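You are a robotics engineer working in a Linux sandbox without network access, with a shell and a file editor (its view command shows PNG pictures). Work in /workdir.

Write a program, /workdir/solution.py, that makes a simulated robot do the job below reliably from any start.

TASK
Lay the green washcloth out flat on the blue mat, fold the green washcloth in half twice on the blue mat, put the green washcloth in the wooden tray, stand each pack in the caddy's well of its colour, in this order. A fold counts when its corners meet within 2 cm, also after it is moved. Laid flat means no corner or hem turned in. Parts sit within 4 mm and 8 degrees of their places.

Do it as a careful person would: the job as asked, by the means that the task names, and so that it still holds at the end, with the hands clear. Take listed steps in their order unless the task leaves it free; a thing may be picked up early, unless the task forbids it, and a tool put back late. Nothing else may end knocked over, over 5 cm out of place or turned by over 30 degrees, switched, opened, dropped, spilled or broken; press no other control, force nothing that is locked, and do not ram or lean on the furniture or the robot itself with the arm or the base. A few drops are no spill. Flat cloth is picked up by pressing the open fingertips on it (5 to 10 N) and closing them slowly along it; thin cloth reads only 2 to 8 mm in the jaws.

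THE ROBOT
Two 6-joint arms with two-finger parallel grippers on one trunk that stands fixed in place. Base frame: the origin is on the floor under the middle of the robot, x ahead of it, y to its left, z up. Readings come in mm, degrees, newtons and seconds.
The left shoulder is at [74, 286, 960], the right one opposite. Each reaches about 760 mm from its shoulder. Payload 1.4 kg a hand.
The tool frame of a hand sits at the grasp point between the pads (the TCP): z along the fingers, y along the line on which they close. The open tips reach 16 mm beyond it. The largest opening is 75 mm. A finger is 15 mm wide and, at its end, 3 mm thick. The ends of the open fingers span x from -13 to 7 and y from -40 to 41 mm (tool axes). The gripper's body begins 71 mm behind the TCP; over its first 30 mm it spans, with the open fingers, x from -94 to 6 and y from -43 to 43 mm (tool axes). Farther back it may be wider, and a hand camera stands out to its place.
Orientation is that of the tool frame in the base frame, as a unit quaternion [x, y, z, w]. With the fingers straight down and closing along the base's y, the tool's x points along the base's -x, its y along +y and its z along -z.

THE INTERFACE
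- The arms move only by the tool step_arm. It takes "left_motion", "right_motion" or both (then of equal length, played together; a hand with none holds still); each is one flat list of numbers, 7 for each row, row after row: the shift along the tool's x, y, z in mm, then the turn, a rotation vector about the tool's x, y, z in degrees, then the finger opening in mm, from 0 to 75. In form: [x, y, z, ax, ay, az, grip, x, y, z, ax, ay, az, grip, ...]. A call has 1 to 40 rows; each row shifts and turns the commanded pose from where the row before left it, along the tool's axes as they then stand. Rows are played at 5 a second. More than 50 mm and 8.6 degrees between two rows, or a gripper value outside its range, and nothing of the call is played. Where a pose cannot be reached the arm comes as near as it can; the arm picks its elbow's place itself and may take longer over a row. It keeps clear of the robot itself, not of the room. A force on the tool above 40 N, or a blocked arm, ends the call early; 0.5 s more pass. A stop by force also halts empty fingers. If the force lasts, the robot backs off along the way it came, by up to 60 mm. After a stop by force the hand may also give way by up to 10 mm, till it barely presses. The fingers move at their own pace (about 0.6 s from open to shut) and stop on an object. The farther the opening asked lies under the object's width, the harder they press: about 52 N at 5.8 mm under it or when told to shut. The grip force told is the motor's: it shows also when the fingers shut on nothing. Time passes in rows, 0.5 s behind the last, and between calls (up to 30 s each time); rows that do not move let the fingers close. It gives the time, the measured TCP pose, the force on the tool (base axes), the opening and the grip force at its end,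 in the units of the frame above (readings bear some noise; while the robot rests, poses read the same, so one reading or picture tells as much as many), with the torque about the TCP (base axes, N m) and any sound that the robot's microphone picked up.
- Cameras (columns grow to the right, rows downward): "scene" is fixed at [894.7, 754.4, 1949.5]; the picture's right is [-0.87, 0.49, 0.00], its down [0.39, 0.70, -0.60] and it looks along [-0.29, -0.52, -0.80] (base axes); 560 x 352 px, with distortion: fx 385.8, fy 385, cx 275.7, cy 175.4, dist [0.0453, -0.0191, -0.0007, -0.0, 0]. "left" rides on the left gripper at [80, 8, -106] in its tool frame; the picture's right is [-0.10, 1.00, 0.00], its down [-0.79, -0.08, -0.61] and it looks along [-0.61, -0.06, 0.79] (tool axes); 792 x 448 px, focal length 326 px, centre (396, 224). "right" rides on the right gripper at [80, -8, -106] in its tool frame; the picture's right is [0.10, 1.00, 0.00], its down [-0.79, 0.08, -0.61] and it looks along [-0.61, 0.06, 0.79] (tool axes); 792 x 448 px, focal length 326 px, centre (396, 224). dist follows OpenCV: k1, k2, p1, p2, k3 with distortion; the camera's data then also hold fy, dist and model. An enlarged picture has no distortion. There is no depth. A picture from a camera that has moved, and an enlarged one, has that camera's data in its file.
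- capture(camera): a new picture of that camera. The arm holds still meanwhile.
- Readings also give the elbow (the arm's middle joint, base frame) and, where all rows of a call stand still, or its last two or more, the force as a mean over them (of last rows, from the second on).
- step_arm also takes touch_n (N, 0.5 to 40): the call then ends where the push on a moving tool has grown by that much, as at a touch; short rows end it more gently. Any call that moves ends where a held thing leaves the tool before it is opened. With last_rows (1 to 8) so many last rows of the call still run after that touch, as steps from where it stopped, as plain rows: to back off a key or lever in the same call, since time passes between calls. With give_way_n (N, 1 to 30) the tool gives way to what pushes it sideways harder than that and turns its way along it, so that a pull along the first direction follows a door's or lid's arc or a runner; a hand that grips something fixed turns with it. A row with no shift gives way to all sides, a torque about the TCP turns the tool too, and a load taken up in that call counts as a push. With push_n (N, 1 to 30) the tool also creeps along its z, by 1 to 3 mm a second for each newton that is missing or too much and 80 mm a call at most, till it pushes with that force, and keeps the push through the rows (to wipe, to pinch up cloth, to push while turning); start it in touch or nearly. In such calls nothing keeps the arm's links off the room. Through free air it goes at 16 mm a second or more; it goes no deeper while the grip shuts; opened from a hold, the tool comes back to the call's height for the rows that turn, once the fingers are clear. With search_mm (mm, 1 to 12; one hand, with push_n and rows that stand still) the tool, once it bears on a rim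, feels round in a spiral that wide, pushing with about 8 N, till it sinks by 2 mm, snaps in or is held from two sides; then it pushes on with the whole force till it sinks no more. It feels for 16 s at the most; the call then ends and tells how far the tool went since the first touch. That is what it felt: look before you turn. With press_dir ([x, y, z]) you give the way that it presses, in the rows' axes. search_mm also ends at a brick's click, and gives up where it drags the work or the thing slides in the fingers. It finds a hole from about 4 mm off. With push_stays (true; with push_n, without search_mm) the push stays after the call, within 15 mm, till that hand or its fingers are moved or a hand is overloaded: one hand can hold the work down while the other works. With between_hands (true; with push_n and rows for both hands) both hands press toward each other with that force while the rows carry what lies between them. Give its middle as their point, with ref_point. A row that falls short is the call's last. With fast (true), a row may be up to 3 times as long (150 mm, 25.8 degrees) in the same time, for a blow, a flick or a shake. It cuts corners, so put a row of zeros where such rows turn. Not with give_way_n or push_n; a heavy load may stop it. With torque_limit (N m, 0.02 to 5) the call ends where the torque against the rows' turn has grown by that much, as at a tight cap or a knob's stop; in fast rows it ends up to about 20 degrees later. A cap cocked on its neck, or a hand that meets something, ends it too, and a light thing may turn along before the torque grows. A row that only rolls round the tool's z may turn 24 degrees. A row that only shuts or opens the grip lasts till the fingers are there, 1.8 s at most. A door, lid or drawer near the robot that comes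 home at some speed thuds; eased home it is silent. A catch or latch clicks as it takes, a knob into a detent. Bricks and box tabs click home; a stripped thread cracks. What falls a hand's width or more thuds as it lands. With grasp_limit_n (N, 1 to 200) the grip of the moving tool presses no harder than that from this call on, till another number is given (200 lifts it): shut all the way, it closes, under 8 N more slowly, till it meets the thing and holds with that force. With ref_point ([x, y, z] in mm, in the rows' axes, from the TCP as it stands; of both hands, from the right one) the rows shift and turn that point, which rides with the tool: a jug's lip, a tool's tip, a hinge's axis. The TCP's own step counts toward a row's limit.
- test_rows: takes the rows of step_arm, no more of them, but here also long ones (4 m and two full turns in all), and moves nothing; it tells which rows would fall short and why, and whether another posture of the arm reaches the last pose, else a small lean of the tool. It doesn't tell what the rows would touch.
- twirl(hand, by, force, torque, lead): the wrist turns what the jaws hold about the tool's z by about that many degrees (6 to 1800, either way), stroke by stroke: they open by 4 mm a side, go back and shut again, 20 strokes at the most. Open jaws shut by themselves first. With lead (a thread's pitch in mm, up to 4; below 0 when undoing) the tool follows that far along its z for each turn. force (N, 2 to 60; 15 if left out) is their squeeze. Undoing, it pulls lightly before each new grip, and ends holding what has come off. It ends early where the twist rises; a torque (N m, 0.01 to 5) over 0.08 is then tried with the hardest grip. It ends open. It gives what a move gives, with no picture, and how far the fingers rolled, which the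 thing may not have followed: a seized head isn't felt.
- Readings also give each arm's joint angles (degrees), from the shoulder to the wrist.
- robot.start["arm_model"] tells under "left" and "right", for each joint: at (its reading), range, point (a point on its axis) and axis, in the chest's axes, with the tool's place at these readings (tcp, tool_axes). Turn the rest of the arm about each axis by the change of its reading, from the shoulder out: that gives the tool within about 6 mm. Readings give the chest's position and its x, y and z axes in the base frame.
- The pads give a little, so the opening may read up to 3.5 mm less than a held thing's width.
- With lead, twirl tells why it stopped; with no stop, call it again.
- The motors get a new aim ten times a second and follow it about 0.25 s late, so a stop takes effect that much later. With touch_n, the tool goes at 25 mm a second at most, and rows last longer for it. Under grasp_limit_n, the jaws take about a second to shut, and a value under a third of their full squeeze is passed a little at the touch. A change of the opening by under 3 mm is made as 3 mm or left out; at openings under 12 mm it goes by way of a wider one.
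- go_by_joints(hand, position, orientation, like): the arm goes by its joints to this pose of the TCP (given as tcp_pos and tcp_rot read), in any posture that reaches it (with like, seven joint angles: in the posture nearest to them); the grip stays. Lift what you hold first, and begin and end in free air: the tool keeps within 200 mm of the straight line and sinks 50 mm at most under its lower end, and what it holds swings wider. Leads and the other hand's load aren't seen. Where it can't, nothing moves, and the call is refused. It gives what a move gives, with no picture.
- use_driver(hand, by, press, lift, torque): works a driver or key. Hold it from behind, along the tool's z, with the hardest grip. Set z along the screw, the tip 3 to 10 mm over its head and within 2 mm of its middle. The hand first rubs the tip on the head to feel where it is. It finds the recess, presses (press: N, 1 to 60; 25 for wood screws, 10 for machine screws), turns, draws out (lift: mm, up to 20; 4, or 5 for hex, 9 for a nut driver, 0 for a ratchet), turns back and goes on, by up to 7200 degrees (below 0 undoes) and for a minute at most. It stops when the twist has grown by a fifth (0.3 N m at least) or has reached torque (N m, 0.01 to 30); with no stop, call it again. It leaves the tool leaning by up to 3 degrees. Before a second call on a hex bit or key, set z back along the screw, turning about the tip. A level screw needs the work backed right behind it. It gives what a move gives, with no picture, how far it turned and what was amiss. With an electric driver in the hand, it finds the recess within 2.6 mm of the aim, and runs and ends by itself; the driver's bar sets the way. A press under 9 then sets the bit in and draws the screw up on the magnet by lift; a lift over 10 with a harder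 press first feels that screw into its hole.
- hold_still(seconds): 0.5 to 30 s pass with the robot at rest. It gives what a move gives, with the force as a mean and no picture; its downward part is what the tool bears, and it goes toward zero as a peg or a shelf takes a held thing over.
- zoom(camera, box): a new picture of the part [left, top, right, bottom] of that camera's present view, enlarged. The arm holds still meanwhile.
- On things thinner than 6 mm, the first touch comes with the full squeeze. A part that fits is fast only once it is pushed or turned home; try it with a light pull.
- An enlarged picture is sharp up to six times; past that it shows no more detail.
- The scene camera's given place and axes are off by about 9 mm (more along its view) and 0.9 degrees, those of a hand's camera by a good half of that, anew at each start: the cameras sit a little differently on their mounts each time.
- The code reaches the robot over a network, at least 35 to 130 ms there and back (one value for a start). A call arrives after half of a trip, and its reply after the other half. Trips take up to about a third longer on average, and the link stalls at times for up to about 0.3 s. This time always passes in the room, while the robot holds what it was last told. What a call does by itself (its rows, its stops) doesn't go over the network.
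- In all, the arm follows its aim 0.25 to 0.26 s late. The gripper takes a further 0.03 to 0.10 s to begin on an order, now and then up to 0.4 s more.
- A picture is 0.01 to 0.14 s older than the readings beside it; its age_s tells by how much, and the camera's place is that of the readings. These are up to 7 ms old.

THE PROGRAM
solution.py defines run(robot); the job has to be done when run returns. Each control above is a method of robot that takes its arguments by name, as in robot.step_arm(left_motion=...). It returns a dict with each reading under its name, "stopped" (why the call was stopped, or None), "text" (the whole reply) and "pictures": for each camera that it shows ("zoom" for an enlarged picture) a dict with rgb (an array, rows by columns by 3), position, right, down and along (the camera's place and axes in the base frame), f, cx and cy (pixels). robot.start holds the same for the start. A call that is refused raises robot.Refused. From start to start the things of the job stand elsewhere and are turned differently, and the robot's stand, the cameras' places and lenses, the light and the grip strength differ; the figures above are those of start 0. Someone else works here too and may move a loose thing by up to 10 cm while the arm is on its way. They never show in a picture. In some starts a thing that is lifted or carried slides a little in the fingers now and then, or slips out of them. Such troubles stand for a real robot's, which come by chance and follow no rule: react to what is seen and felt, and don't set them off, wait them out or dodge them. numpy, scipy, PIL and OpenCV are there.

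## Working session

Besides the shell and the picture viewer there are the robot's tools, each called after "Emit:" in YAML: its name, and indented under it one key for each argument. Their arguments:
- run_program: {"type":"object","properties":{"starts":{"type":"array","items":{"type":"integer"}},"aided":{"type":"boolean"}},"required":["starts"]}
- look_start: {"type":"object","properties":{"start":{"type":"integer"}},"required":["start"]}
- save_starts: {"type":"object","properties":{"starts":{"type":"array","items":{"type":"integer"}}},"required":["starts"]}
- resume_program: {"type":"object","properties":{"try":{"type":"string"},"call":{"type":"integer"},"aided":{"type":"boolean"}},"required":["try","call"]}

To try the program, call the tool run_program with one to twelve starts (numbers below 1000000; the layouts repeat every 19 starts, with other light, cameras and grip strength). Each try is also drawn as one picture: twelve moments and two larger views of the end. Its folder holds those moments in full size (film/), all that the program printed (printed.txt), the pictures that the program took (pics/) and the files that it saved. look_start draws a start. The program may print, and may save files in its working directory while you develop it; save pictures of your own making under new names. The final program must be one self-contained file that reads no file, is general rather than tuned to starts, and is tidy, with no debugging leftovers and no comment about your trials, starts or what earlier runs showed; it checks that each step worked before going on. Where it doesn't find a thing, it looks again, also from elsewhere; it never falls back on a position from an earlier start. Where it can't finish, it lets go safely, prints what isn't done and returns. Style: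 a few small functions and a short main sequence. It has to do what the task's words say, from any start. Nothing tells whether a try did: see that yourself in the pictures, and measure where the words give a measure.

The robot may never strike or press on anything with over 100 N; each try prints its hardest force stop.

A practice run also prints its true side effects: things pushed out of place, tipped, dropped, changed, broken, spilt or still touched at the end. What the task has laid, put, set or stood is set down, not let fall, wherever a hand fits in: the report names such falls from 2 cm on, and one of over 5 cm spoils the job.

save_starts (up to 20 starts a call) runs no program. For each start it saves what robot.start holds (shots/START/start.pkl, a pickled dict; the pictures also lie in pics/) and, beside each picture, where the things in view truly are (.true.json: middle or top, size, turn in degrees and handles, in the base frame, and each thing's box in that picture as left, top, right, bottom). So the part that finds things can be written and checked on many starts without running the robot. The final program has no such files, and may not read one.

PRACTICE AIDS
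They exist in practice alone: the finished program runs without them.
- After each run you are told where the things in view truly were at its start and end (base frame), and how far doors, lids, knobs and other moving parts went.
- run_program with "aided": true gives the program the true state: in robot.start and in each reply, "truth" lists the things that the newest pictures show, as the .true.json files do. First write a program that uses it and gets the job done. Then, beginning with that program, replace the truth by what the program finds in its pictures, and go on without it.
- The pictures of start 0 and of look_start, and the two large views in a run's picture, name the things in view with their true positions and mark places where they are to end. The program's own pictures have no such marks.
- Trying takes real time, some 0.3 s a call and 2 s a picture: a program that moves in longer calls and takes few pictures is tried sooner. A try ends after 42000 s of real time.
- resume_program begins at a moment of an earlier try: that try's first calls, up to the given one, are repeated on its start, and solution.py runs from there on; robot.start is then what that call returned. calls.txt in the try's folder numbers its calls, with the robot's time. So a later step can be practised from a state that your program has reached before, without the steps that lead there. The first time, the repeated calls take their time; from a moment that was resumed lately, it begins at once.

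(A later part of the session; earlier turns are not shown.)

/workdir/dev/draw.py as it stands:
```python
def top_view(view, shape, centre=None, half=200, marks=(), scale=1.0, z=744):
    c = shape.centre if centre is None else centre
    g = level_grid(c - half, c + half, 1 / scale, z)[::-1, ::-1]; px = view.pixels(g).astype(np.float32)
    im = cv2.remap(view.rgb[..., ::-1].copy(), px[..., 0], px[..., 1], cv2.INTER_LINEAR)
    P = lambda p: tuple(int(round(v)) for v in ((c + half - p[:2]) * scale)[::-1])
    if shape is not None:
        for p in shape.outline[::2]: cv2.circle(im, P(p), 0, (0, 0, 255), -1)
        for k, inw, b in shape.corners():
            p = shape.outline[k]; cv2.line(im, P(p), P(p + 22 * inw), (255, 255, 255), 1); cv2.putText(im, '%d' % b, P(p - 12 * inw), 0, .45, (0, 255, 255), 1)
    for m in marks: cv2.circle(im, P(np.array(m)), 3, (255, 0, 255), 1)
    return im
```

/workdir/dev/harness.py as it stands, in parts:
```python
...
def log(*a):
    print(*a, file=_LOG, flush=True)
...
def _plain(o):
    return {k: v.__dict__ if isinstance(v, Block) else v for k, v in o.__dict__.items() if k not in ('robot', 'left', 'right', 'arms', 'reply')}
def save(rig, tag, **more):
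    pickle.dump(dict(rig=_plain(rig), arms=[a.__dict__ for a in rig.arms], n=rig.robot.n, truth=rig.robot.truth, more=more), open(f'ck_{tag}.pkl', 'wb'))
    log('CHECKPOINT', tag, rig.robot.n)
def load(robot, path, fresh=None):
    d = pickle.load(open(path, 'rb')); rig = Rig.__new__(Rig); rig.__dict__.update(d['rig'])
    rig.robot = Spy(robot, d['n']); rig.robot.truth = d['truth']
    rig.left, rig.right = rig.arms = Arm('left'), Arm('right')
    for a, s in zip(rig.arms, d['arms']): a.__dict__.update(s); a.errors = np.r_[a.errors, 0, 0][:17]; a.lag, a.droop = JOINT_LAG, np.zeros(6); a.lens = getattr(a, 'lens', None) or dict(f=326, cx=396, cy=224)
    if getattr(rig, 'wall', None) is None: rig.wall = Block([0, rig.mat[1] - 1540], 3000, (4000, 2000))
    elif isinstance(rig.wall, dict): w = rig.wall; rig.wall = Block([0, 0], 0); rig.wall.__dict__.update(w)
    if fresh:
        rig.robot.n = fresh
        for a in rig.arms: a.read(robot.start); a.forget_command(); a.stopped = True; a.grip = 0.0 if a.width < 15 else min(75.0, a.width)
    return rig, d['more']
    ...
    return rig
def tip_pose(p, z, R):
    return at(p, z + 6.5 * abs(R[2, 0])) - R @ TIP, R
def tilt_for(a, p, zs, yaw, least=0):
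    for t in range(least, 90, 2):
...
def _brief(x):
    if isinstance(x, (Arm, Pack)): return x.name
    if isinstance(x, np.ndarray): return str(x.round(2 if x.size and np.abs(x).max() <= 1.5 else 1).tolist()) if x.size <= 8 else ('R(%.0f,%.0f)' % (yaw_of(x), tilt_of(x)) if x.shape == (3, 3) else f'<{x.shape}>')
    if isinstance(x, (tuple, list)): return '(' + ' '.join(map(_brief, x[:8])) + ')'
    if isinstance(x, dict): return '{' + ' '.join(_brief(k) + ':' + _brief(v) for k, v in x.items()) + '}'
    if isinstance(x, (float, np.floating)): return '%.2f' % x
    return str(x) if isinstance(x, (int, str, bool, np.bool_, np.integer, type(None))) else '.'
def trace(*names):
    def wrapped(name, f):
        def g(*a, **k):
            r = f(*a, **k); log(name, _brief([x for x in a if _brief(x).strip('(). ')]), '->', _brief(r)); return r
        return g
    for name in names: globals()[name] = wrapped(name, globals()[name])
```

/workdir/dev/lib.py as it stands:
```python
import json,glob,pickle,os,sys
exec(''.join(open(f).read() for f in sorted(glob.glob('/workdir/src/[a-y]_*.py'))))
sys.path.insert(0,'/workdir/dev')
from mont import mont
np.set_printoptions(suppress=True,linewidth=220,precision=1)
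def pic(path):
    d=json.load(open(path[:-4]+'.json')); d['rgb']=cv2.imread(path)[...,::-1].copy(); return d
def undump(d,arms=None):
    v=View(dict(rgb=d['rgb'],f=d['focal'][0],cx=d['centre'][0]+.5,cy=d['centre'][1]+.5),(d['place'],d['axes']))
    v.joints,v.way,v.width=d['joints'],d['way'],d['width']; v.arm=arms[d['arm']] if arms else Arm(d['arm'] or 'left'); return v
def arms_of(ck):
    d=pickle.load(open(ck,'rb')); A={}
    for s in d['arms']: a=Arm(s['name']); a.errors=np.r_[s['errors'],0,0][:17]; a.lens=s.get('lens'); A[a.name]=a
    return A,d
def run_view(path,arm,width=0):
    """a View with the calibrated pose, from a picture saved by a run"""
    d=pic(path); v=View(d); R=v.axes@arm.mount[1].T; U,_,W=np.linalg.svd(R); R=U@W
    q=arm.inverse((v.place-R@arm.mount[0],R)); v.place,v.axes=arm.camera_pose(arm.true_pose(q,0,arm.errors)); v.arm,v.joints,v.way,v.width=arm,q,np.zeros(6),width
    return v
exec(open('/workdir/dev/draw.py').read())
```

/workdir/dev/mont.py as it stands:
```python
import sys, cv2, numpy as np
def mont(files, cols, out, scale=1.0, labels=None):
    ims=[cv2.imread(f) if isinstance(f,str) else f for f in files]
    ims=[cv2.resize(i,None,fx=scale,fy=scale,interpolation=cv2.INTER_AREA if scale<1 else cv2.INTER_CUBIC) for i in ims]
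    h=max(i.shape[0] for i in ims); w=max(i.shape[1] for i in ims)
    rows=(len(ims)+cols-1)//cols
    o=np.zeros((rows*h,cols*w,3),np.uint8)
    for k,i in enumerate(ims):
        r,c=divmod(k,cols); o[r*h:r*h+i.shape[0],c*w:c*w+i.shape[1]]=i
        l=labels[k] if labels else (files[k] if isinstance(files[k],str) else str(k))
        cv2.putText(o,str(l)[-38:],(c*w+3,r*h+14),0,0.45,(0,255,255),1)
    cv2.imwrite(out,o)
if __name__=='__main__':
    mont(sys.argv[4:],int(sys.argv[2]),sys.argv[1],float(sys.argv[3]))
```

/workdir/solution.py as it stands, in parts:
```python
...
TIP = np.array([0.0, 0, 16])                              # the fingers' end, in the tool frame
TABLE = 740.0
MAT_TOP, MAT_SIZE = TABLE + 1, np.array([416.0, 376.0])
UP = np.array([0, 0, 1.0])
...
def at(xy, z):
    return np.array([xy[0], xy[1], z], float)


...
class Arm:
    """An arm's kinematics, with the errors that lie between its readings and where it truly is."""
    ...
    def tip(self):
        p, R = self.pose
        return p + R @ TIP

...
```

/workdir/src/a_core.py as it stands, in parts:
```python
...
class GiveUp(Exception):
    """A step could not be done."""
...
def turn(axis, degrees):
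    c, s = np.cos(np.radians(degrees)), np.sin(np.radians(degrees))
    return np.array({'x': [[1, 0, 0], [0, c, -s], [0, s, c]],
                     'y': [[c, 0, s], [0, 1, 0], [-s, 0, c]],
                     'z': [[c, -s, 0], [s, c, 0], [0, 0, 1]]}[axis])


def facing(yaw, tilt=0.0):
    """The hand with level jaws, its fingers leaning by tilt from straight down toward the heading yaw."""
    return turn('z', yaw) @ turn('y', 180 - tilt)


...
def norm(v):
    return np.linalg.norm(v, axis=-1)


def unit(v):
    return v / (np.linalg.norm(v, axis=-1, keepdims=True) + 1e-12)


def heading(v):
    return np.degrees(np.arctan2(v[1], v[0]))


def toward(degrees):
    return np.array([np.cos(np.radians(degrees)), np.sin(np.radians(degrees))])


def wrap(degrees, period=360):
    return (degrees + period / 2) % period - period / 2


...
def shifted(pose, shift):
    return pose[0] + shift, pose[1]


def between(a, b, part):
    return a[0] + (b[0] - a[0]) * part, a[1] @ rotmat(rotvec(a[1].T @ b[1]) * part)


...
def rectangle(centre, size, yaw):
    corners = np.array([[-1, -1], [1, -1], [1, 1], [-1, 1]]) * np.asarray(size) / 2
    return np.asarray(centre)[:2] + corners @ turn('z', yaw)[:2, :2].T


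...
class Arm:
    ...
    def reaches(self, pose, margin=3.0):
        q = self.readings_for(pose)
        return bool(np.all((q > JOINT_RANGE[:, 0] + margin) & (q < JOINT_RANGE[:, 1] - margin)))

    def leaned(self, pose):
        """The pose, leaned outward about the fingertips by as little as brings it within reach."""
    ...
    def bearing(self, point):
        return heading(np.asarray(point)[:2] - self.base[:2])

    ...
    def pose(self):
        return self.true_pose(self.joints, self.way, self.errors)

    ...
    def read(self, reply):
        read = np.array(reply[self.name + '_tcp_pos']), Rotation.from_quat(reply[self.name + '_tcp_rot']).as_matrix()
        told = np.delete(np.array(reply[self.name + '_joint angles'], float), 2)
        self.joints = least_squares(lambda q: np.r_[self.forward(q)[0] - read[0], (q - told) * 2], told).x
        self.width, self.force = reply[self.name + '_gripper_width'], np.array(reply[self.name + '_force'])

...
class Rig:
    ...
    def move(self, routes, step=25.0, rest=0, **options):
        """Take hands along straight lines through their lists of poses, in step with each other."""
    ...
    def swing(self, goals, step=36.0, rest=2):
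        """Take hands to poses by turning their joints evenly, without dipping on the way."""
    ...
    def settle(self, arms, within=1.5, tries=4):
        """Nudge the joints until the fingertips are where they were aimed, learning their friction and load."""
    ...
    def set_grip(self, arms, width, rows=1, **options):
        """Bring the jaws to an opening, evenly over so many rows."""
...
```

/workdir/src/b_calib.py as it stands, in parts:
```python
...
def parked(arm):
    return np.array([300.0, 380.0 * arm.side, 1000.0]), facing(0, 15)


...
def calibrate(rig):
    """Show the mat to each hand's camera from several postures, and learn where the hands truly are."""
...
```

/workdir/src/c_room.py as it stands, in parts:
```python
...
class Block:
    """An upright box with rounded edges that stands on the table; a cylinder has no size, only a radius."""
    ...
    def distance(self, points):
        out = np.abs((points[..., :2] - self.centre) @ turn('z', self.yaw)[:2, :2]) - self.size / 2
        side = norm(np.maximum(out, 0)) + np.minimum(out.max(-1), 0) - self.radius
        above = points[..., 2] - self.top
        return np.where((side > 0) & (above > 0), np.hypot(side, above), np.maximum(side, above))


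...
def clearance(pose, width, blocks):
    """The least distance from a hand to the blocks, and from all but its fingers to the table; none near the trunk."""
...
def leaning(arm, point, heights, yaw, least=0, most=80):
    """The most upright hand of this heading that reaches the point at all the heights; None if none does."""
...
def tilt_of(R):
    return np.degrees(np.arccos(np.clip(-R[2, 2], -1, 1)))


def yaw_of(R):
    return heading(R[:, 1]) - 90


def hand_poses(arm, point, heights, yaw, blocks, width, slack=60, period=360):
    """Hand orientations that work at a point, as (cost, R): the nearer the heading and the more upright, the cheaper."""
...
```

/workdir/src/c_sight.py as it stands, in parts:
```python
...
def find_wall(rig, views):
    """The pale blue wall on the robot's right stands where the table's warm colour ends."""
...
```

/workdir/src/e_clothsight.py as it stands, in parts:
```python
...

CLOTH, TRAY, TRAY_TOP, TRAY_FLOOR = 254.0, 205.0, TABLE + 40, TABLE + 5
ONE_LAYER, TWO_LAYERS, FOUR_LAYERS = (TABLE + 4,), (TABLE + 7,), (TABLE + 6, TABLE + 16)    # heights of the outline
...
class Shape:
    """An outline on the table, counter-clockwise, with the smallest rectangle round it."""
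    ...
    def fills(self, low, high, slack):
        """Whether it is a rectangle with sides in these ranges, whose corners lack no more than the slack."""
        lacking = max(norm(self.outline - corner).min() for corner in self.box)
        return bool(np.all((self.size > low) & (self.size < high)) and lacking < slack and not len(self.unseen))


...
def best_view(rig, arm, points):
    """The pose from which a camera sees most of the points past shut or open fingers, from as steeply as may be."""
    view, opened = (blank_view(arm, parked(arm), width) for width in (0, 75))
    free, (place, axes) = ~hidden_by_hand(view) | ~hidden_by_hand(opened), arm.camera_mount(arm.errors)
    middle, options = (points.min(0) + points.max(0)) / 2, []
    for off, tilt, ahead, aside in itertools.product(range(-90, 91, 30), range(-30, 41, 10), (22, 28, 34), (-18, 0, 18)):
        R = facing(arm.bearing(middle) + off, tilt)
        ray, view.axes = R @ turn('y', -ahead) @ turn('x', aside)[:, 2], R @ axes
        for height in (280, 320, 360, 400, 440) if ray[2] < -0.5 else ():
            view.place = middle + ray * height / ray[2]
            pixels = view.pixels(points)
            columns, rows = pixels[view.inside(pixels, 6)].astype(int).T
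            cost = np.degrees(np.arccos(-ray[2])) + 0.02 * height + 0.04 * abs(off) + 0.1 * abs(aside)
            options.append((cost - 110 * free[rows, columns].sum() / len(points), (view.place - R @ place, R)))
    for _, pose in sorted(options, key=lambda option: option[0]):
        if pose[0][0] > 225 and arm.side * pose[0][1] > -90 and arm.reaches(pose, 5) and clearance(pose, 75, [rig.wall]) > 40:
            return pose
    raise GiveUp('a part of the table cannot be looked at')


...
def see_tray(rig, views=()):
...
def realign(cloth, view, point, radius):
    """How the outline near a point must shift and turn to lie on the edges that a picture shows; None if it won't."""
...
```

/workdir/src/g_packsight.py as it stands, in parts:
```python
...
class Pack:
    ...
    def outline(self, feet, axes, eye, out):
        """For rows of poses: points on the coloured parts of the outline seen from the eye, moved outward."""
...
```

```bash
cd /workdir && sed -i 's/options.append((cost - 110 \* free/options.append((cost - 160 * free/' src/e_clothsight.py && cat > src/d_pinch.py <<'EOF'
# ---------------------------------------------------------------- handling the cloth

HOVER = TABLE + 75
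PINCH_HEIGHTS = (TABLE - 5, HOVER)


def on_mat(rig, ideal, size):
    """The place nearest to the ideal one where a rectangle of this size lies well within the mat."""
    axes, room = turn('z', rig.mat[2])[:2, :2], (MAT_SIZE - size) / 2 - 12
    return rig.mat[:2] + axes @ np.clip((ideal - rig.mat[:2]) @ axes, -room, room)


def cloth_blocks(rig):
    """What the hands keep clear of while they work on the cloth: the packs' side of the table and the tray's walls."""
    walls = [Block(rig.tray.centre + (TRAY / 2 - 3) * toward(rig.tray.yaw + k), TRAY_TOP, (6, TRAY), rig.tray.yaw + k)
             for k in range(0, 360, 90)]
    return [Block(rig.mat[:2] + 485 * toward(rig.mat[2] - 90), 855, (1500, 600), rig.mat[2])] + walls


def holds(arm):
    return arm.grip == 0 and arm.width > 0.9


def press_depth(arm, point):
    """How far below the table to aim for a press of about 7 N: the arm is softer the farther out it is."""
    return np.clip(7.0 * (norm(point[:2] - arm.base[:2]) / 330) ** 1.6 - 2, 2, 9)


def hover(rig, spots, width):
    """Bring open hands over their spots, each given as (point, orientation); an idle hand is parked first."""
    for arm in rig.arms:
        if arm not in spots and norm(arm.aim[0] - parked(arm)[0]) > 30:
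            rig.swing({arm: parked(arm)})
        arm.grip = width if arm in spots else arm.grip
    return rig.swing({arm: tip_pose(p, HOVER, R) for arm, (p, R) in spots.items()})


def pinch(rig, spots):
    """Press the open fingertips on the cloth, close them slowly and ease off; tells whether all hands hold."""
    rig.move({arm: [tip_pose(p, TABLE + 28, R)] for arm, (p, R) in spots.items()}, 20, rest=2)
    rig.settle(spots, 2.0, 1)
    rig.move({arm: [tip_pose(p, MAT_TOP - press_depth(arm, p), R)] for arm, (p, R) in spots.items()}, 7)
    rig.set_grip(spots, 0, rows=12)
    rig.move({arm: [tip_pose(p, TABLE + 14, R)] for arm, (p, R) in spots.items()}, 8)
    return all(holds(arm) for arm in spots)


def let_go(rig, arms, width=30.0):
    rig.set_grip(arms, width, rows=3)
    rig.move({arm: [shifted(arm.aim, UP * 25), shifted(arm.aim, UP * max(30, HOVER + 35 - arm.tip[2]))] for arm in arms}, 15)


def slip_out(rig, arm, width):
    """Open a leaning hand without pressing its lower finger down, and draw it back along its fingers."""
    jaws = arm.aim[1][:, 1]
    arm.grip = width
    rig.move({arm: [shifted(arm.aim, jaws * np.clip(3 * jaws[2], -1, 1) * (width - arm.width) / 2)]}, 4, rest=2)
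    back = -35 * arm.aim[1][:, 2]
    rig.move({arm: [shifted(arm.aim, back * [1.3, 1.3, 1]), shifted(arm.aim, back + UP * 60)]}, 12)


def set_down(rig, arms):
    """After a miss or a slip: take the empty hands away, and lay down what the others still hold."""
    for arm in sorted(arms, key=holds):
        if holds(arm) and arm.tip[2] > TABLE + 35:
            spot = on_mat(rig, np.array([350, 130 * arm.side]), 100)
            rig.swing({arm: tip_pose(spot, TABLE + 20, facing(arm.bearing(spot)))}, 22)
        let_go(rig, [arm], max(30.0, arm.grip))
        rig.swing({arm: parked(arm)})
    return False


def carry_together(rig, grips, stops, step=25.0):
    """Carry with both hands: grips are their (offset, orientation) from the middle, stops its (place, yaw, height)."""
    routes = {arm: [tip_pose(middle + turn('z', yaw)[:2, :2] @ offset, z, turn('z', yaw) @ R) for middle, yaw, z in stops]
              for arm, (offset, R) in grips.items()}
    return rig.move(routes, step, rest=1) and all(holds(arm) for arm in grips)


EOF
cat > src/f_cloth.py <<'EOF'
# ---------------------------------------------------------------- laying the cloth flat

CORNER_INSET = 22.0


def flat_place(rig):
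    return on_mat(rig, np.array([417, 10]), CLOTH)


def lies_flat(rig, cloth):
    """Whether the cloth is a whole square, laid where and how the folds need it."""
    return (cloth.fills(CLOTH - 11, CLOTH + 12, 11) and cloth.area > 0.95 * cloth.size.prod()
            and abs(cloth.yaw - rig.mat[2]) < 9 and norm(cloth.centre - flat_place(rig)) < 40 and within_mat(rig, cloth))


def within_mat(rig, cloth):
    return Block(rig.mat, 0, MAT_SIZE, rig.mat[2]).distance(np.c_[cloth.outline, np.full(len(cloth.outline), -99)]).max() < 3


def hem_plans(rig, cloth):
    """Ways for both hands to take the ends of a straight hem that faces the robot, as (cost, spots, their distance)."""
    blocks = cloth_blocks(rig)
    for ends in itertools.permutations(cloth.corners(), 2):
        (i, _, _), (j, _, _) = ends
        hem = np.roll(cloth.outline, -i, 0)[:(j - i) % len(cloth.outline) + 1]
        yaw = wrap(heading(hem[-1] - hem[0]) + 90)
        bow = np.abs((hem - hem[0]) @ toward(yaw)).max()
        if not (232 < 2 * len(hem) < 285 and norm(hem[-1] - hem[0]) > 215 and bow < 30 and abs(yaw) < 75):
            continue
        spots, cost = {}, bow + abs(yaw) / 3
        for arm, (k, inward, blunt) in zip(rig.arms, ends):
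            point = cloth.outline[k] + CORNER_INSET * inward
            poses = hand_poses(arm, point, PINCH_HEIGHTS, yaw - 15 * arm.side, blocks, 50, 0)
            if poses and tilt_of(poses[0][1]) < 40 and blunt < 70:
                spots[arm], cost = (point, poses[0][1]), cost + poses[0][0] + blunt
        if len(spots) == 2:
            yield cost, spots, min(216, 2 * len(hem) - 36)


def lay_by_hem(rig, spots, span):
    """Lift the cloth by two corners till it hangs, and lay it on the mat by drawing it toward the robot."""
    hover(rig, spots, 50)
    if not pinch(rig, spots):
        return set_down(rig, rig.arms)
    left, right = (spots[arm][0] for arm in rig.arms)
    start, turned, yaw = (left + right) / 2, heading(left - right) - 90, rig.mat[2]
    ahead = toward(yaw)
    hem = flat_place(rig) - ahead * CLOTH / 2
    stops = [(start + (hem + 150 * ahead - start) * part, turned + wrap(yaw - turned) * part, TABLE + 70 + 200 * part)
             for part in np.linspace(0, 1, 5)]
    stops += [(hem + ahead * out, yaw, TABLE + up)
              for out, up in ((270, 265), (270, 235), (170, 130), (60, 45), (17, 20), (17, 8))]
    grips = {arm: (np.array([0, arm.side * span / 2]), facing(-15 * arm.side)) for arm in rig.arms}
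    if not carry_together(rig, grips, stops):
        return set_down(rig, rig.arms)
    let_go(rig, rig.arms)
    return True


def drag_plans(rig, cloth):
    """Ways to draw the cloth out by a corner, onto the mat or back off it, as (cost, hand, spot, last pose)."""
    blocks, place = cloth_blocks(rig), flat_place(rig)
    goals = ((place + [48, -70], 0), (np.array([max(340, rig.mat[0] - 110), rig.mat[1] + 400]), 25))
    grips = [(cloth.outline[k] + CORNER_INSET * inward, inward, blunt) for k, inward, blunt in cloth.corners()]
    grips += [(p + 25 * unit(cloth.centre - p), unit(cloth.centre - p), 130) for p in cloth.outline[::40]]
    for (point, inward, blunt), (goal, dearer), arm in itertools.product(grips, goals, rig.arms):
        if max(norm(point - arm.base[:2]), norm(goal - arm.base[:2])) > 720:
            continue
        against = abs(wrap(heading(goal - point) - heading(point - cloth.centre)))
        cost = blunt + dearer + 0.4 * against + 0.4 * max(0, 260 - norm(goal - point))
        for awkward, R in hand_poses(arm, point, PINCH_HEIGHTS, heading(inward), blocks, 50, 45, 180)[:1]:
            yaw = yaw_of(R) + np.clip(wrap(heading(point - goal) - heading(inward)), -45, 45)
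            for later, last in hand_poses(arm, goal, [TABLE + 12], yaw, blocks, 30, 90)[:1]:
                yield cost + 0.6 * awkward + 0.3 * later, arm, (point, R), tip_pose(goal, TABLE + 28, last)


def drag(rig, arm, spot, last, high):
    """Draw the cloth low over the table, where it springs open as it trails; a stack is first hung up."""
    hover(rig, {arm: spot}, 50)
    if not pinch(rig, {arm: spot}):
        return set_down(rig, [arm])
    point, R = spot
    way = np.linspace(at(point, TRAY_TOP), at(last[0], TRAY_TOP), 30)
    high = high or min(block.distance(way).min() for block in cloth_blocks(rig)[1:]) < 25
    if not (rig.move({arm: [tip_pose(point, TABLE + (240 if high else 28), R)]}) and rig.swing({arm: last}, 25, 0)):
        return set_down(rig, [arm])
    rig.move({arm: [shifted(arm.aim, -UP * 16)]}, rest=1)
    let_go(rig, [arm])
    return True


def lay_flat(rig):
    """Draw the cloth open by its corners until a hem can be taken, and lay it out by that; gives its outline."""
    chance, areas, lays = np.random.default_rng(0), [], 0
    for attempt in range(18):
        cloth = see_cloth(rig)
        if lies_flat(rig, cloth):
            return cloth

        def cheapest(plans):
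            return min(plans, key=lambda plan: plan[0] + chance.normal(0, 5 * attempt), default=None)

        areas.append(cloth.area / CLOTH ** 2)
        plan = cheapest(hem_plans(rig, cloth)) if lays < 2 and areas[-1] > 0.6 else None
        lays = lays + 1 if plan else 0
        if plan:
            lay_by_hem(rig, *plan[1:])
            continue
        plan = cheapest(drag_plans(rig, cloth))
        if plan:
            drag(rig, *plan[1:], high=areas[-1] < 0.33 or attempt % 3 == 2 and areas[-1] < 0.62)
    raise GiveUp('the washcloth could not be laid flat')


# ---------------------------------------------------------------- folding it and putting it away

CREASE_SHIFT, CREASE_SKEW = 6.0, 4.0    # the upper half gains length at a crease; the skew leaves room for the next
STRIP = np.array([118.0, CLOTH])


def take_exactly(rig, cloth, spots, width, radius=150):
    """Pinch at spots that each hand's camera has checked from just above; False if the cloth is not there."""
    hover(rig, spots, width)
    for arm, (point, R) in spots.items():
        fit = realign(cloth, rig.look(arm), point, radius)
        if fit is None:
            return False
        spots[arm] = point + fit[:2], R
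    return pinch(rig, spots)


def fold_once(rig, cloth):
    """Lift the cloth by its middle line so that both halves hang, and lay it down away from the robot."""
    spots, axes = {}, turn('z', cloth.yaw)[:2, :2]
    for arm in rig.arms:
        point = cloth.centre + axes @ [-CREASE_SHIFT + CREASE_SKEW * arm.side, arm.side * (cloth.size[1] / 2 - 20)]
        spots[arm] = point, facing(cloth.yaw - 90 * arm.side, 15)
    if not take_exactly(rig, cloth, spots, 56):
        return set_down(rig, rig.arms)
    left, right = (spots[arm][0] for arm in rig.arms)
    grips = {arm: (np.array([0, arm.side * norm(left - right) / 2]), facing(-90 * arm.side, 15)) for arm in rig.arms}
    yaw = rig.mat[2]
    crease = on_mat(rig, np.array([370, 20]), STRIP + [10, 8]) + toward(yaw) * STRIP[0] / 2
    stops = [((left + right) / 2, heading(left - right) - 90, TABLE + 60)]
    stops += [(crease - toward(yaw) * back, yaw, TABLE + up)
              for back, up in ((153, 138), (145, 122), (110, 108), (70, 76), (33, 37), (10, 14), (0, 11))]
    if not carry_together(rig, grips, stops, 15):
        return set_down(rig, rig.arms)
    let_go(rig, rig.arms, 26)
    return True


FLAP_GRIP, FLAP_FOOT, FLAP_LEAN = np.array([50.0, 20.0]), np.array([50.0, -42.0]), 50.0


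def flap_plans(rig, start, foot, yaw):
    """Ways to carry the strip's right end over to a foot point, as (cost, hand, first and last orientation)."""
    for arm in rig.arms:
        first = leaning(arm, start, PINCH_HEIGHTS, yaw)
        lasts = (turn('z', yaw) @ turn('x', -FLAP_LEAN) @ facing(0, tilt) for tilt in range(0, 55, 3))
        for tilt, last in zip(range(0, 55, 3), lasts):
            if first is not None and all(arm.reaches(tip_pose(foot + toward(yaw + 90) * out, z, last))
                                         for out, z in ((0, TABLE + 15), (30, TABLE + 100))):
                yield max(tilt, 1.2 * tilt_of(first)), arm, first, last
                break


def fold_again(rig, strip):
    """Carry the strip's right end over to its left end, leaning the hand so that the flap springs open flat."""
    axes = turn('z', strip.yaw)[:2, :2]
    start, foot = strip.box[0] + axes @ FLAP_GRIP, strip.box[3] + axes @ FLAP_FOOT
    plan = min(flap_plans(rig, start, foot, strip.yaw), key=lambda plan: plan[0], default=None)
    if plan is None:
        return False
    _, arm, first, last = plan
    spots = {arm: (start, first)}
    if not take_exactly(rig, strip, spots, 48, 100):
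        return set_down(rig, [arm])
    start, foot = spots[arm][0], foot + axes @ [0, -15]

    def arc(parts):
        poses = []
        for part in parts:
            R = between((start, first), (start, last), part)[1]
            point = start + (foot - start) * (1 - np.cos(np.pi * part)) / 2
            poses.append((at(point, TABLE + 16 + 5 * part + 78 * np.sin(np.pi * part)) - R @ TIP, R))
        return rig.move({arm: poses}, 15, rest=1) and holds(arm)

    if not arc(np.linspace(0.1, 0.8, 8)):
        return set_down(rig, [arm])
    end = strip.box[3] + axes @ [FLAP_FOOT[0], 0]
    fit = realign(strip, rig.look(arm), end, 85)
    if fit is not None:
        foot = end + axes @ [0, FLAP_FOOT[1]] + fit[:2]
    arc([0.9, 1])
    slip_out(rig, arm, 36)
    rig.swing({arm: parked(arm)})
    return True


def tray_plans(rig, arm):
    """Ways to end with the pad inside the tray, as (cost, the way from the held corner across the pad, last pose)."""
    tray, blocks = rig.tray, cloth_blocks(rig)
    for off, nearer, z in itertools.product(range(-45, 46, 5), (0, 12, 24), range(12, 46, 8)):
        yaw = arm.bearing(tray.centre) + off
        middle = tray.centre - toward(arm.bearing(tray.centre)) * nearer
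        corners = (rectangle(middle, (120, 120), yaw + 45) - tray.centre) @ turn('z', tray.yaw)[:2, :2]
        room, point = TRAY / 2 - 5 - np.abs(corners).max(), middle - toward(yaw) * (85 - CORNER_INSET)
        R = leaning(arm, point, [TRAY_FLOOR + z], yaw, most=62) if room > 8 else None
        if R is not None and clearance(tip_pose(point, TRAY_FLOOR + z, R), 40, blocks) > 6:
            yield 0.8 * z + 0.6 * tilt_of(R) - room + 0.1 * abs(off), toward(yaw), tip_pose(point, TRAY_FLOOR + z, R)


def nearest_in_reach(arm, pose):
    for back in range(0, 300, 8):
        try:
            return arm.leaned(shifted(pose, -back * at(toward(arm.bearing(pose[0])), 0)))
        except GiveUp:
            continue
    return pose


def into_tray(rig, pad):
    """Squeeze the corner where the cloth's four corners lie, and lay the pad in the tray by drawing it back."""
    arm, inward = rig.left, toward(pad.yaw - 45)
    point = pad.box[3] + CORNER_INSET * inward
    grasp = hand_poses(arm, point, PINCH_HEIGHTS, heading(inward), cloth_blocks(rig), 72, 15)
    plan = min(tray_plans(rig, arm), key=lambda plan: plan[0], default=None)
    if not grasp or plan is None:
        return False
    spots = {arm: (point, grasp[0][1])}
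    if not take_exactly(rig, pad, spots, 72, 70):
        return set_down(rig, [arm])
    _, across, last = plan
    lay = [nearest_in_reach(arm, shifted(last, at(across * out, up))) for out, up in ((140, 185), (140, 160), (100, 115), (40, 45))]
    lift = [tip_pose(point + inward * out, TABLE + up, spots[arm][1]) for out, up in ((0, 50), (70, 200))]
    if not (rig.move({arm: lift}, 15) and rig.swing({arm: lay[0]}, 20) and rig.move({arm: lay[1:] + [last]}, 15, rest=1)):
        return set_down(rig, [arm])
    rig.set_grip([arm], 45, rows=4)
    rig.move({arm: [shifted(arm.aim, UP * 12 - 15 * arm.aim[1][:, 2]), shifted(arm.aim, UP * 80 - 40 * arm.aim[1][:, 2])]}, 12)
    return True


EOF
sed -i 's/^CLOTH, TRAY, TRAY_TOP/CLOTH, TRAY, TRAY_TOP/' src/e_clothsight.py
grep -n "CLOTH\b\|PINCH_WIDTH\|carry_pose\|HOVER" src/g_*.py src/h_*.py src/c_*.py | head
python3 - <<'EOF'
p='/workdir/dev/harness.py'; s=open(p).read()
s=s.replace("def tip_pose(p, z, R):\n    return at(p, z + 6.5 * abs(R[2, 0])) - R @ TIP, R\n","")
s=s.replace("{k: v.__dict__ if isinstance(v, Block) else v for","{k: v.__dict__ if isinstance(v, (Block, Shape)) else v for")
s=s.replace("    if fresh:\n","    if isinstance(getattr(rig, 'tray', None), dict): w = rig.tray; rig.tray = Shape.__new__(Shape); rig.tray.__dict__.update(w)\n    if fresh:\n")
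s=s.replace("    if isinstance(x, (Arm, Pack)): return x.name\n","    if isinstance(x, (Arm, Pack)): return x.name\n    if isinstance(x, Shape): return 'S(%s %s yaw %.1f a %.2f u %d)' % (_brief(x.centre), _brief(x.size), x.yaw, x.area / CLOTH ** 2, len(x.unseen))\n")
s+=open('/workdir/dev/draw.py').read()
s+='''
def gaps(rig, tag):
    """true corners, near to far"""
    if not rig.robot.truth: return
    rig.robot.capture(camera='scene'); t = rig.robot.truth['green washcloth']; C = np.array(t['own_corners'], float); C[:, :2] += rig.off
    log('TRUE', tag, C.round().astype(int).tolist(), 'open', t['lies_open'], 'top', t['top_z'], 'spread %.0f' % max(norm(a[:2] - b[:2]) for a in C for b in C)); return C
def watch_cloth():
    """draw each outline that see_cloth gives"""
    global see_cloth
    inner, count = see_cloth, [0]
    def seen(rig, *a, **k):
        views, lk = [], rig.look
        def look(*b): views.append(lk(*b)); return views[-1]
        rig.look = look
        try: sh = inner(rig, *a, **k)
        finally: del rig.look
        t = rig.robot.truth.get('green washcloth'); C = np.array(t['own_corners'])[:, :2] + rig.off if t else ()
        count[0] += 1; cv2.imwrite('t_%02d.png' % count[0], top_view(views[0], sh, marks=C, z=sh.levels[-1], half=190 if sh.size.max() > 170 else 95, scale=1 if sh.size.max() > 170 else 2))
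        log('SEE', count[0], _brief(sh), 'views', len(views), 'lack %.1f fill %.3f' % (max(norm(sh.outline - c).min() for c in sh.box), sh.area / sh.size.prod()), *([np.round(C).astype(int).tolist(), [c[2] for c in t['own_corners']], t['lies_open'], 'spread %.0f' % max(norm(a - b) for a in C for b in C)] if t else []))
        return sh
    see_cloth = seen
'''
open(p,'w').write(s)
EOF
cat > dev/e17.py <<'EOF'
watch_cloth(); trace('lay_by_hem','drag','pinch','realign','fold_once','fold_again','into_tray')
def run(robot):
    rig=start(robot)
    try:
        views=calibrate(rig); find_wall(rig,views); T=rig.robot.truth
        rig.off=rig.mat[:2]-np.array(T['blue mat']['top'][:2]); see_tray(rig,views); log('MAT',rig.mat,'TRAY',_brief(rig.tray),T['wooden tray']['centre'][:2]+rig.off,T['wooden tray']['yaw']); save(rig,'cal')
        cloth=lay_flat(rig); save(rig,'laid')
        fold_once(rig,cloth); strip=see_cloth(rig,TWO_LAYERS); save(rig,'fold1')
        fold_again(rig,strip); pad=see_cloth(rig,FOUR_LAYERS); save(rig,'fold2')
        into_tray(rig,pad); pad=see_cloth(rig,FOUR_LAYERS); rig.swing({rig.left:parked(rig.left)}); print('done')
    except Exception:
        log(traceback.format_exc()); print('EXC')
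EOF
cat dev/build.sh; dev/build.sh dev/e17.py
cat > dev/t_c4.py <<'EOF'
exec(open('/workdir/dev/lib.py').read())
import time
class R_: pass
def mk(P): return Shape(np.concatenate([np.linspace(a,b,60) for a,b in zip(P,np.roll(P,-1,0))]),ONE_LAYER,[])
Ls=pickle.load(open('dev/layouts.pkl','rb'))
for k,l in (Ls.items() if isinstance(Ls,dict) else enumerate(Ls)):
    rig=R_(); rig.mat=np.r_[l['mat'],0]; rig.left,rig.right=rig.arms=Arm('left'),Arm('right'); rig.tray=mk(rectangle(l['tray'],(205,205),l['yaw']))
    c=on_mat(rig,np.array([370,20]),STRIP+[10,8]); st=mk(rectangle(c,STRIP,0))
    pl=[(a.name,round(tilt_of(f)),round(cst)) for cst,a,f,_ in flap_plans(rig,st.box[0]+FLAP_GRIP,st.box[3]+FLAP_FOOT,0)]
    t0=time.time(); tp=min(tray_plans(rig,rig.left),key=lambda p:p[0],default=None); t1=time.time()-t0
    g=hand_poses(rig.left,st.box[3]+22*toward(-45),PINCH_HEIGHTS,-45,cloth_blocks(rig),72,15)
    o=''
    if tp:
        last=tp[2]; a=nearest_in_reach(rig.left,shifted(last,at(tp[1]*140,160))); o='off %.0f z %.0f tilt %.0f start d %.0f tilt %.0f'%(wrap(heading(tp[1])-rig.left.bearing(l['tray'])),(last[0]+last[1]@TIP)[2],tilt_of(last[1]),(a[0]+a[1]@TIP-last[0]-last[1]@TIP)[:2]@tp[1],tilt_of(a[1]))
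    print(k,l['mat'].round(),flat_place(rig),c,pl,'grasp',g and round(tilt_of(g[0][1])),'tray %.0f'%norm(l['tray']-[60,300]),o,'%.1fs'%t1)
EOF
python3 dev/t_c4.py
```

```text
#!/bin/bash
# usage: dev/build.sh experiment.py  -> solution.py
cd /workdir; cat $(ls src/[a-y]_*.py) dev/harness.py "$1" > solution.py; python3 -m py_compile solution.py && echo built
built
0 [ 578. -100.] [509. -51.] [446. -55.] [('left', 39, 47)] grasp 0 tray 728 off 25 z 770 tilt 48 start d 125 tilt 92 0.5s
1 [428. -50.] [417.  -1.] [370.  -5.] [('left', 9, 11)] grasp 0 tray 560 off 35 z 758 tilt 6 start d 140 tilt 38 0.1s
2 [528.   0.] [459.  10.] [396.  20.] [('left', 9, 11)] grasp 0 tray 624 off -35 z 760 tilt 24 start d 140 tilt 54 0.3s
3 [528.  50.] [459.  10.] [396.  20.] [('left', 9, 11)] grasp 0 tray 685 off 25 z 761 tilt 36 start d 140 tilt 74 0.4s
4 [428.   0.] [417.  10.] [370.  20.] [('left', 3, 4)] grasp 0 tray 586 off -40 z 759 tilt 15 start d 140 tilt 43 0.2s
5 [428.   0.] [417.  10.] [370.  20.] [('left', 3, 4)] grasp 0 tray 570 off 20 z 758 tilt 9 start d 140 tilt 43 0.2s
6 [528.   0.] [459.  10.] [396.  20.] [('left', 9, 11)] grasp 0 tray 612 off 35 z 759 tilt 21 start d 140 tilt 51 0.2s
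7 [528.   0.] [459.  10.] [396.  20.] [('left', 9, 11)] grasp 0 tray 622 off -35 z 760 tilt 24 start d 140 tilt 53 0.3s
8 [528.   0.] [459.  10.] [396.  20.] [('left', 9, 11)] grasp 0 tray 699 off 15 z 761 tilt 36 start d 140 tilt 81 0.4s
9 [ 578. -150.] [ 509. -101.] [ 446. -105.] [('left', 60, 72), ('right', 0, 45)] grasp 0 tray 706 off 30 z 762 tilt 45 start d 140 tilt 84 0.4s
10 [ 478. -100.] [417. -51.] [370. -55.] [('left', 27, 32)] grasp 0 tray 600 off 25 z 759 tilt 15 start d 140 tilt 49 0.2s
11 [ 378. -100.] [417. -51.] [370. -55.] [('left', 27, 32)] grasp 0 tray 517 off 40 z 757 tilt 0 start d 140 tilt 28 0.1s
12 [478. -50.] [417.  -1.] [370.  -5.] [('left', 9, 11)] grasp 0 tray 626 off 25 z 759 tilt 21 start d 140 tilt 55 0.3s
13 [428.   0.] [417.  10.] [370.  20.] [('left', 3, 4)] grasp 0 tray 500 off -45 z 757 tilt 0 start d 140 tilt 24 0.1s
14 [528.   0.] [459.  10.] [396.  20.] [('left', 9, 11)] grasp 0 tray 676 off 40 z 762 tilt 45 start d 140 tilt 71 0.4s
15 [428. -50.] [417.  -1.] [370.  -5.] [('left', 9, 11)] grasp 0 tray 539 off 35 z 757 tilt 0 start d 140 tilt 34 0.1s
16 [478.   0.] [417.  10.] [370.  20.] [('left', 3, 4)] grasp 0 tray 597 off 40 z 759 tilt 18 start d 140 tilt 46 0.2s
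17 [ 528. -100.] [459. -51.] [396. -55.] [('left', 30, 36)] grasp 0 tray 706 off 20 z 761 tilt 42 start d 140 tilt 86 0.4s
18 [ 428. -100.] [417. -51.] [370. -55.] [('left', 27, 32)] grasp 0 tray 541 off 25 z 757 tilt 0 start d 140 tilt 36 0.1s
```

Emit:
run_program:
  starts: [16,12]
  aided: true

```text
start 16: the program ran to its end; ended at 322 s after 142 calls; force stops 0; side effects: none; picture: runs/025_start16/film.png
truly, at the start (base frame, mm): green washcloth middle [380.0, 353.0, 755.0], its own corners [[462.0, 366.0, 768.0], [461.0, 292.0, 743.0], [399.0, 230.0, 744.0], [268.0, 425.0, 744.0]], 46% lying open; blue mat top [478.0, 0.0, 741.0], turned -90.0 degrees; towel basket top [656.0, 335.0, 745.0], turned -91.0 degrees; baby shampoo bottle middle [414.0, -330.0, 795.0], turned 126.0 degrees; hair rinse bottle middle [488.0, -473.0, 790.0], turned -93.0 degrees; curl spray can middle [316.0, -247.0, 792.0], turned 177.0 degrees; hair butter jar middle [385.0, -432.0, 767.0], turned 98.0 degrees; scalp oil bottle middle [385.0, -230.0, 775.0], turned -68.0 degrees; hair foam bottle middle [333.0, -312.0, 782.0], turned 85.0 degrees; white hair wash caddy middle [538.0, -310.0, 755.0], turned -90.0 degrees
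truly, at the end (base frame, mm): green washcloth middle [645.0, 345.0, 762.0], its own corners [[592.0, 282.0, 748.0], [582.0, 317.0, 748.0], [605.0, 275.0, 754.0], [578.0, 286.0, 758.0]], 25% lying open; blue mat top [478.0, 0.0, 741.0], turned -90.0 degrees; towel basket top [656.0, 335.0, 745.0], turned -91.0 degrees; baby shampoo bottle middle [414.0, -330.0, 795.0], turned 126.0 degrees; hair rinse bottle middle [488.0, -473.0, 790.0], turned -93.0 degrees; curl spray can middle [316.0, -247.0, 792.0], turned 177.0 degrees; hair butter jar middle [385.0, -432.0, 767.0], turned 98.0 degrees; scalp oil bottle middle [385.0, -230.0, 775.0], turned -68.0 degrees; hair foam bottle middle [333.0, -312.0, 782.0], turned 85.0 degrees; white hair wash caddy middle [538.0, -310.0, 755.0], turned -90.0 degrees; yellow toddler t-shirt middle [497.0, 642.0, 760.0], its own corners (two of the hem, then the upper outer ends) [[452.0, 663.0, 741.0], [484.0, 659.0, 742.0], [435.0, 672.0, 743.0], [527.0, 588.0, 741.0]], the middle of its top edge [504.0, 711.0, 742.0], 28% lying open; wooden tray middle [656.0, 335.0, 760.0], turned -91.0 degrees
done

start 12: the program ran to its end; ended at 270 s after 124 calls; force stops 0; side effects: none; picture: runs/025_start12/film.png
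truly, at the start (base frame, mm): green washcloth middle [384.0, 308.0, 757.0], its own corners [[472.0, 336.0, 752.0], [465.0, 249.0, 743.0], [446.0, 216.0, 756.0], [267.0, 372.0, 749.0]], 40% lying open; blue mat top [478.0, -50.0, 741.0], turned -90.0 degrees; towel basket top [685.0, 274.0, 745.0], turned -113.0 degrees; baby shampoo bottle middle [338.0, -337.0, 795.0], turned -120.0 degrees; hair rinse bottle middle [298.0, -413.0, 790.0], turned 119.0 degrees; curl spray can middle [398.0, -412.0, 792.0], turned -117.0 degrees; hair butter jar middle [367.0, -525.0, 767.0], turned 151.0 degrees; scalp oil bottle middle [333.0, -276.0, 775.0], turned 106.0 degrees; hair foam bottle middle [527.0, -518.0, 782.0], turned 109.0 degrees; white hair wash caddy middle [538.0, -360.0, 755.0], turned -90.0 degrees
truly, at the end (base frame, mm): green washcloth middle [701.0, 266.0, 761.0], its own corners [[629.0, 248.0, 762.0], [626.0, 254.0, 748.0], [622.0, 231.0, 755.0], [616.0, 254.0, 757.0]], 27% lying open; blue mat top [478.0, -50.0, 741.0], turned -90.0 degrees; towel basket top [685.0, 274.0, 745.0], turned -113.0 degrees; baby shampoo bottle middle [338.0, -337.0, 795.0], turned -120.0 degrees; hair rinse bottle middle [298.0, -413.0, 790.0], turned 119.0 degrees; curl spray can middle [398.0, -412.0, 792.0], turned -117.0 degrees; hair butter jar middle [367.0, -525.0, 767.0], turned 151.0 degrees; scalp oil bottle middle [333.0, -276.0, 775.0], turned 106.0 degrees; hair foam bottle middle [527.0, -518.0, 782.0], turned 109.0 degrees; white hair wash caddy middle [538.0, -360.0, 755.0], turned -90.0 degrees; yellow toddler t-shirt middle [497.0, 592.0, 760.0], its own corners (two of the hem, then the upper outer ends) [[452.0, 613.0, 741.0], [484.0, 609.0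, 742.0], [435.0, 622.0, 743.0], [527.0, 538.0, 741.0]], the middle of its top edge [504.0, 661.0, 742.0], 28% lying open
done
```

```bash
cd /workdir && for s in 16 12; do grep -v '^  #' runs/025_start$s/log.txt | cut -c1-260; echo; done; python3 dev/mont.py /tmp/m.png 5 0.8 runs/025_start16/t_*.png runs/025_start12/t_*.png
```

```text
MAT [469.    2.5   0.2] TRAY S([639.2, 342.0] [204.6, 206.1] yaw -1.1 a 0.63 u 0) [647.  337.5] -91.0
CHECKPOINT cal 37
SEE 1 S([371.1, 343.4] [197.4, 225.3] yaw 12.1 a 0.50 u 0) views 2 lack 57.3 fill 0.727 [[453, 368], [452, 294], [390, 232], [259, 427]] [768.0, 743.0, 744.0, 744.0] 0.46 spread 235
pinch ({left:([379.2, 252.1] R(-67,0))}) -> True
drag (left ([379.2, 252.1] R(-67,0)) ([463.9, -56.0, 785.1] R(-75,15))) -> True
SEE 2 S([453.2, 97.5] [268.0, 255.2] yaw -41.7 a 0.81 u 0) views 2 lack 92.2 fill 0.765 [[444, 279], [557, 138], [473, -85], [287, 81]] [743.0, 745.0, 752.0, 745.0] 0.78 spread 365
pinch ({left:([440.3, 256.7] R(-53,0)) right:([304.7, 83.1] R(-23,0))}) -> True
lay_by_hem ({left:([440.3, 256.7] R(-53,0)) right:([304.7, 83.1] R(-23,0))} 216) -> True
SEE 3 S([416.5, 6.3] [258.6, 259.9] yaw -0.5 a 0.96 u 0) views 2 lack 19.3 fill 0.924 [[294, 135], [546, 138], [509, -111], [296, -113]] [744.0, 745.0, 744.0, 745.0] 0.95 spread 354
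pinch ({left:([306.0, 116.9] R(-14,0)) right:([308.4, -98.2] R(16,0))}) -> True
lay_by_hem ({left:([306.0, 116.9] R(-14,0)) right:([308.4, -98.2] R(16,0))} 216) -> True
SEE 4 S([418.1, 10.8] [258.7, 256.5] yaw 0.4 a 0.99 u 0) views 2 lack 7.2 fill 0.959 [[292, 137], [546, 142], [551, -117], [295, -111]] [744.0, 745.0, 744.0, 745.0] 0.98 spread 363
CHECKPOINT laid 87
realign (S([418.1, 10.8] [258.7, 256.5] yaw 0.4 a 0.99 u 0) [415.3, 119.1] 150) -> [1.5, -1.5, 0.6]
realign (S([418.1, 10.8] [258.7, 256.5] yaw 0.4 a 0.99 u 0) [409.0, -97.5] 150) -> [3.5, 0.9, -0.1]
pinch ({left:([416.8, 117.5] R(-90,15)) right:([412.5, -96.6] R(-270,15))}) -> True
fold_once (S([418.1, 10.8] [258.7, 256.5] yaw 0.4 a 0.99 u 0)) -> True
SEE 5 S([385.8, 17.2] [133.4, 266.0] yaw -0.7 a 0.52 u 0) views 4 lack 11.4 fill 0.938 [[325, 146], [341, 152], [326, -103], [337, -107]] [750.0, 745.0, 746.0, 753.0] 0.5 spread 259
CHECKPOINT fold1 107
realign (S([385.8, 17.2] [133.4, 266.0] yaw -0.7 a 0.52 u 0) [367.7, -95.6] 100) -> [0.9, 1.5, -0.8]
pinch ({left:([368.6, -94.1] R(-1,6))}) -> True
realign (S([385.8, 17.2] [133.4, 266.0] yaw -0.7 a 0.52 u 0) [370.7, 150.4] 85) -> [-2.4, -14.2, -0.9]
fold_again (S([385.8, 17.2] [133.4, 266.0] yaw -0.7 a 0.52 u 0)) -> True
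SEE 6 S([381.4, 69.7] [134.1, 140.8] yaw 0.5 a 0.27 u 0) views 2 lack 14.5 fill 0.912 [[318, 127], [334, 134], [321, 116], [332, 142]] [750.0, 745.0, 764.0, 760.0] 0.27 spread 28
CHECKPOINT fold2 124
realign (S([381.4, 69.7] [134.1, 140.8] yaw 0.5 a 0.27 u 0) [329.4, 124.1] 70) -> [2.0, -2.4, 0.1]
pinch ({left:([331.4, 121.7] R(-44,0))}) -> True
into_tray (S([381.4, 69.7] [134.1, 140.8] yaw 0.5 a 0.27 u 0)) -> True
SEE 7 S([633.8, 346.0] [135.6, 145.9] yaw 1.0 a 0.27 u 0) views 2 lack 17.0 fill 0.870 [[583, 284], [573, 319], [596, 277], [569, 288]] [748.0, 748.0, 754.0, 758.0] 0.25 spread 48

MAT [477.8 -49.6   0.2] TRAY S([692.3, 272.9] [208.2, 209.8] yaw -22.9 a 0.66 u 0) [684.8 274.4] -113.0
CHECKPOINT cal 37
SEE 1 S([389.4, 302.2] [200.9, 207.6] yaw 15.6 a 0.44 u 0) views 2 lack 69.0 fill 0.673 [[472, 336], [465, 249], [446, 216], [267, 372]] [752.0, 743.0, 756.0, 749.0] 0.4 spread 237
pinch ({left:([432.4, 221.7] R(-24,0))}) -> True
drag (left ([432.4, 221.7] R(-24,0)) ([463.3, -66.2, 785.2] R(-69,18))) -> True
SEE 2 S([453.7, 90.3] [268.6, 258.5] yaw -36.4 a 0.85 u 0) views 2 lack 72.6 fill 0.794 [[423, 268], [571, 66], [480, -92], [278, 59]] [744.0, 745.0, 746.0, 744.0] 0.84 spread 364
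pinch ({left:([427.2, 247.8] R(-49,0)) right:([302.5, 62.6] R(-19,0))}) -> True
lay_by_hem ({left:([427.2, 247.8] R(-49,0)) right:([302.5, 62.6] R(-19,0))} 216) -> True
SEE 3 S([414.7, -7.4] [264.1, 254.6] yaw -2.3 a 1.00 u 0) views 2 lack 7.9 fill 0.958 [[289, 122], [543, 114], [537, -144], [282, -130]] [747.0, 746.0, 744.0, 744.0] 0.98 spread 364
CHECKPOINT laid 72
realign (S([414.7, -7.4] [264.1, 254.6] yaw -2.3 a 1.00 u 0) [417.0, 99.9] 150) -> [1.1, -3.3, 0.9]
realign (S([414.7, -7.4] [264.1, 254.6] yaw -2.3 a 1.00 u 0) [400.3, -114.2] 150) -> [0.22, 0.0, -0.31]
pinch ({left:([418.1, 96.6] R(-92,15)) right:([400.6, -114.2] R(88,15))}) -> True
fold_once (S([414.7, -7.4] [264.1, 254.6] yaw -2.3 a 1.00 u 0)) -> True
SEE 4 S([378.8, -5.4] [134.4, 269.0] yaw -0.6 a 0.52 u 0) views 2 lack 17.4 fill 0.923 [[318, 117], [340, 119], [307, -124], [330, -135]] [760.0, 743.0, 744.0, 748.0] 0.52 spread 254
CHECKPOINT fold1 88
realign (S([378.8, -5.4] [134.4, 269.0] yaw -0.6 a 0.52 u 0) [360.5, -119.7] 100) -> [8.5, 0.2, 4.0]
pinch ({left:([369.0, -119.5] R(-1,12))}) -> True
realign (S([378.8, -5.4] [134.4, 269.0] yaw -0.6 a 0.52 u 0) [362.9, 129.3] 85) -> [6.6, -14.9, 0.0]
fold_again (S([378.8, -5.4] [134.4, 269.0] yaw -0.6 a 0.52 u 0)) -> True
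SEE 5 S([370.0, 50.6] [148.6, 135.9] yaw -1.8 a 0.28 u 0) views 2 lack 26.7 fill 0.894 [[316, 104], [325, 115], [297, 91], [325, 119]] [752.0, 744.0, 759.0, 758.0] 0.29 spread 40
CHECKPOINT fold2 106
realign (S([370.0, 50.6] [148.6, 135.9] yaw -1.8 a 0.28 u 0) [312.9, 104.7] 70) -> [5.9, -7.4, 2.4]
pinch ({left:([318.8, 97.3] R(-47,0))}) -> True
into_tray (S([370.0, 50.6] [148.6, 135.9] yaw -1.8 a 0.28 u 0)) -> True
SEE 6 S([718.3, 265.7] [146.8, 150.5] yaw -30.5 a 0.30 u 0) views 2 lack 24.2 fill 0.865 [[629, 248], [626, 254], [622, 231], [616, 254]] [762.0, 748.0, 755.0, 757.0] 0.27 spread 24
```

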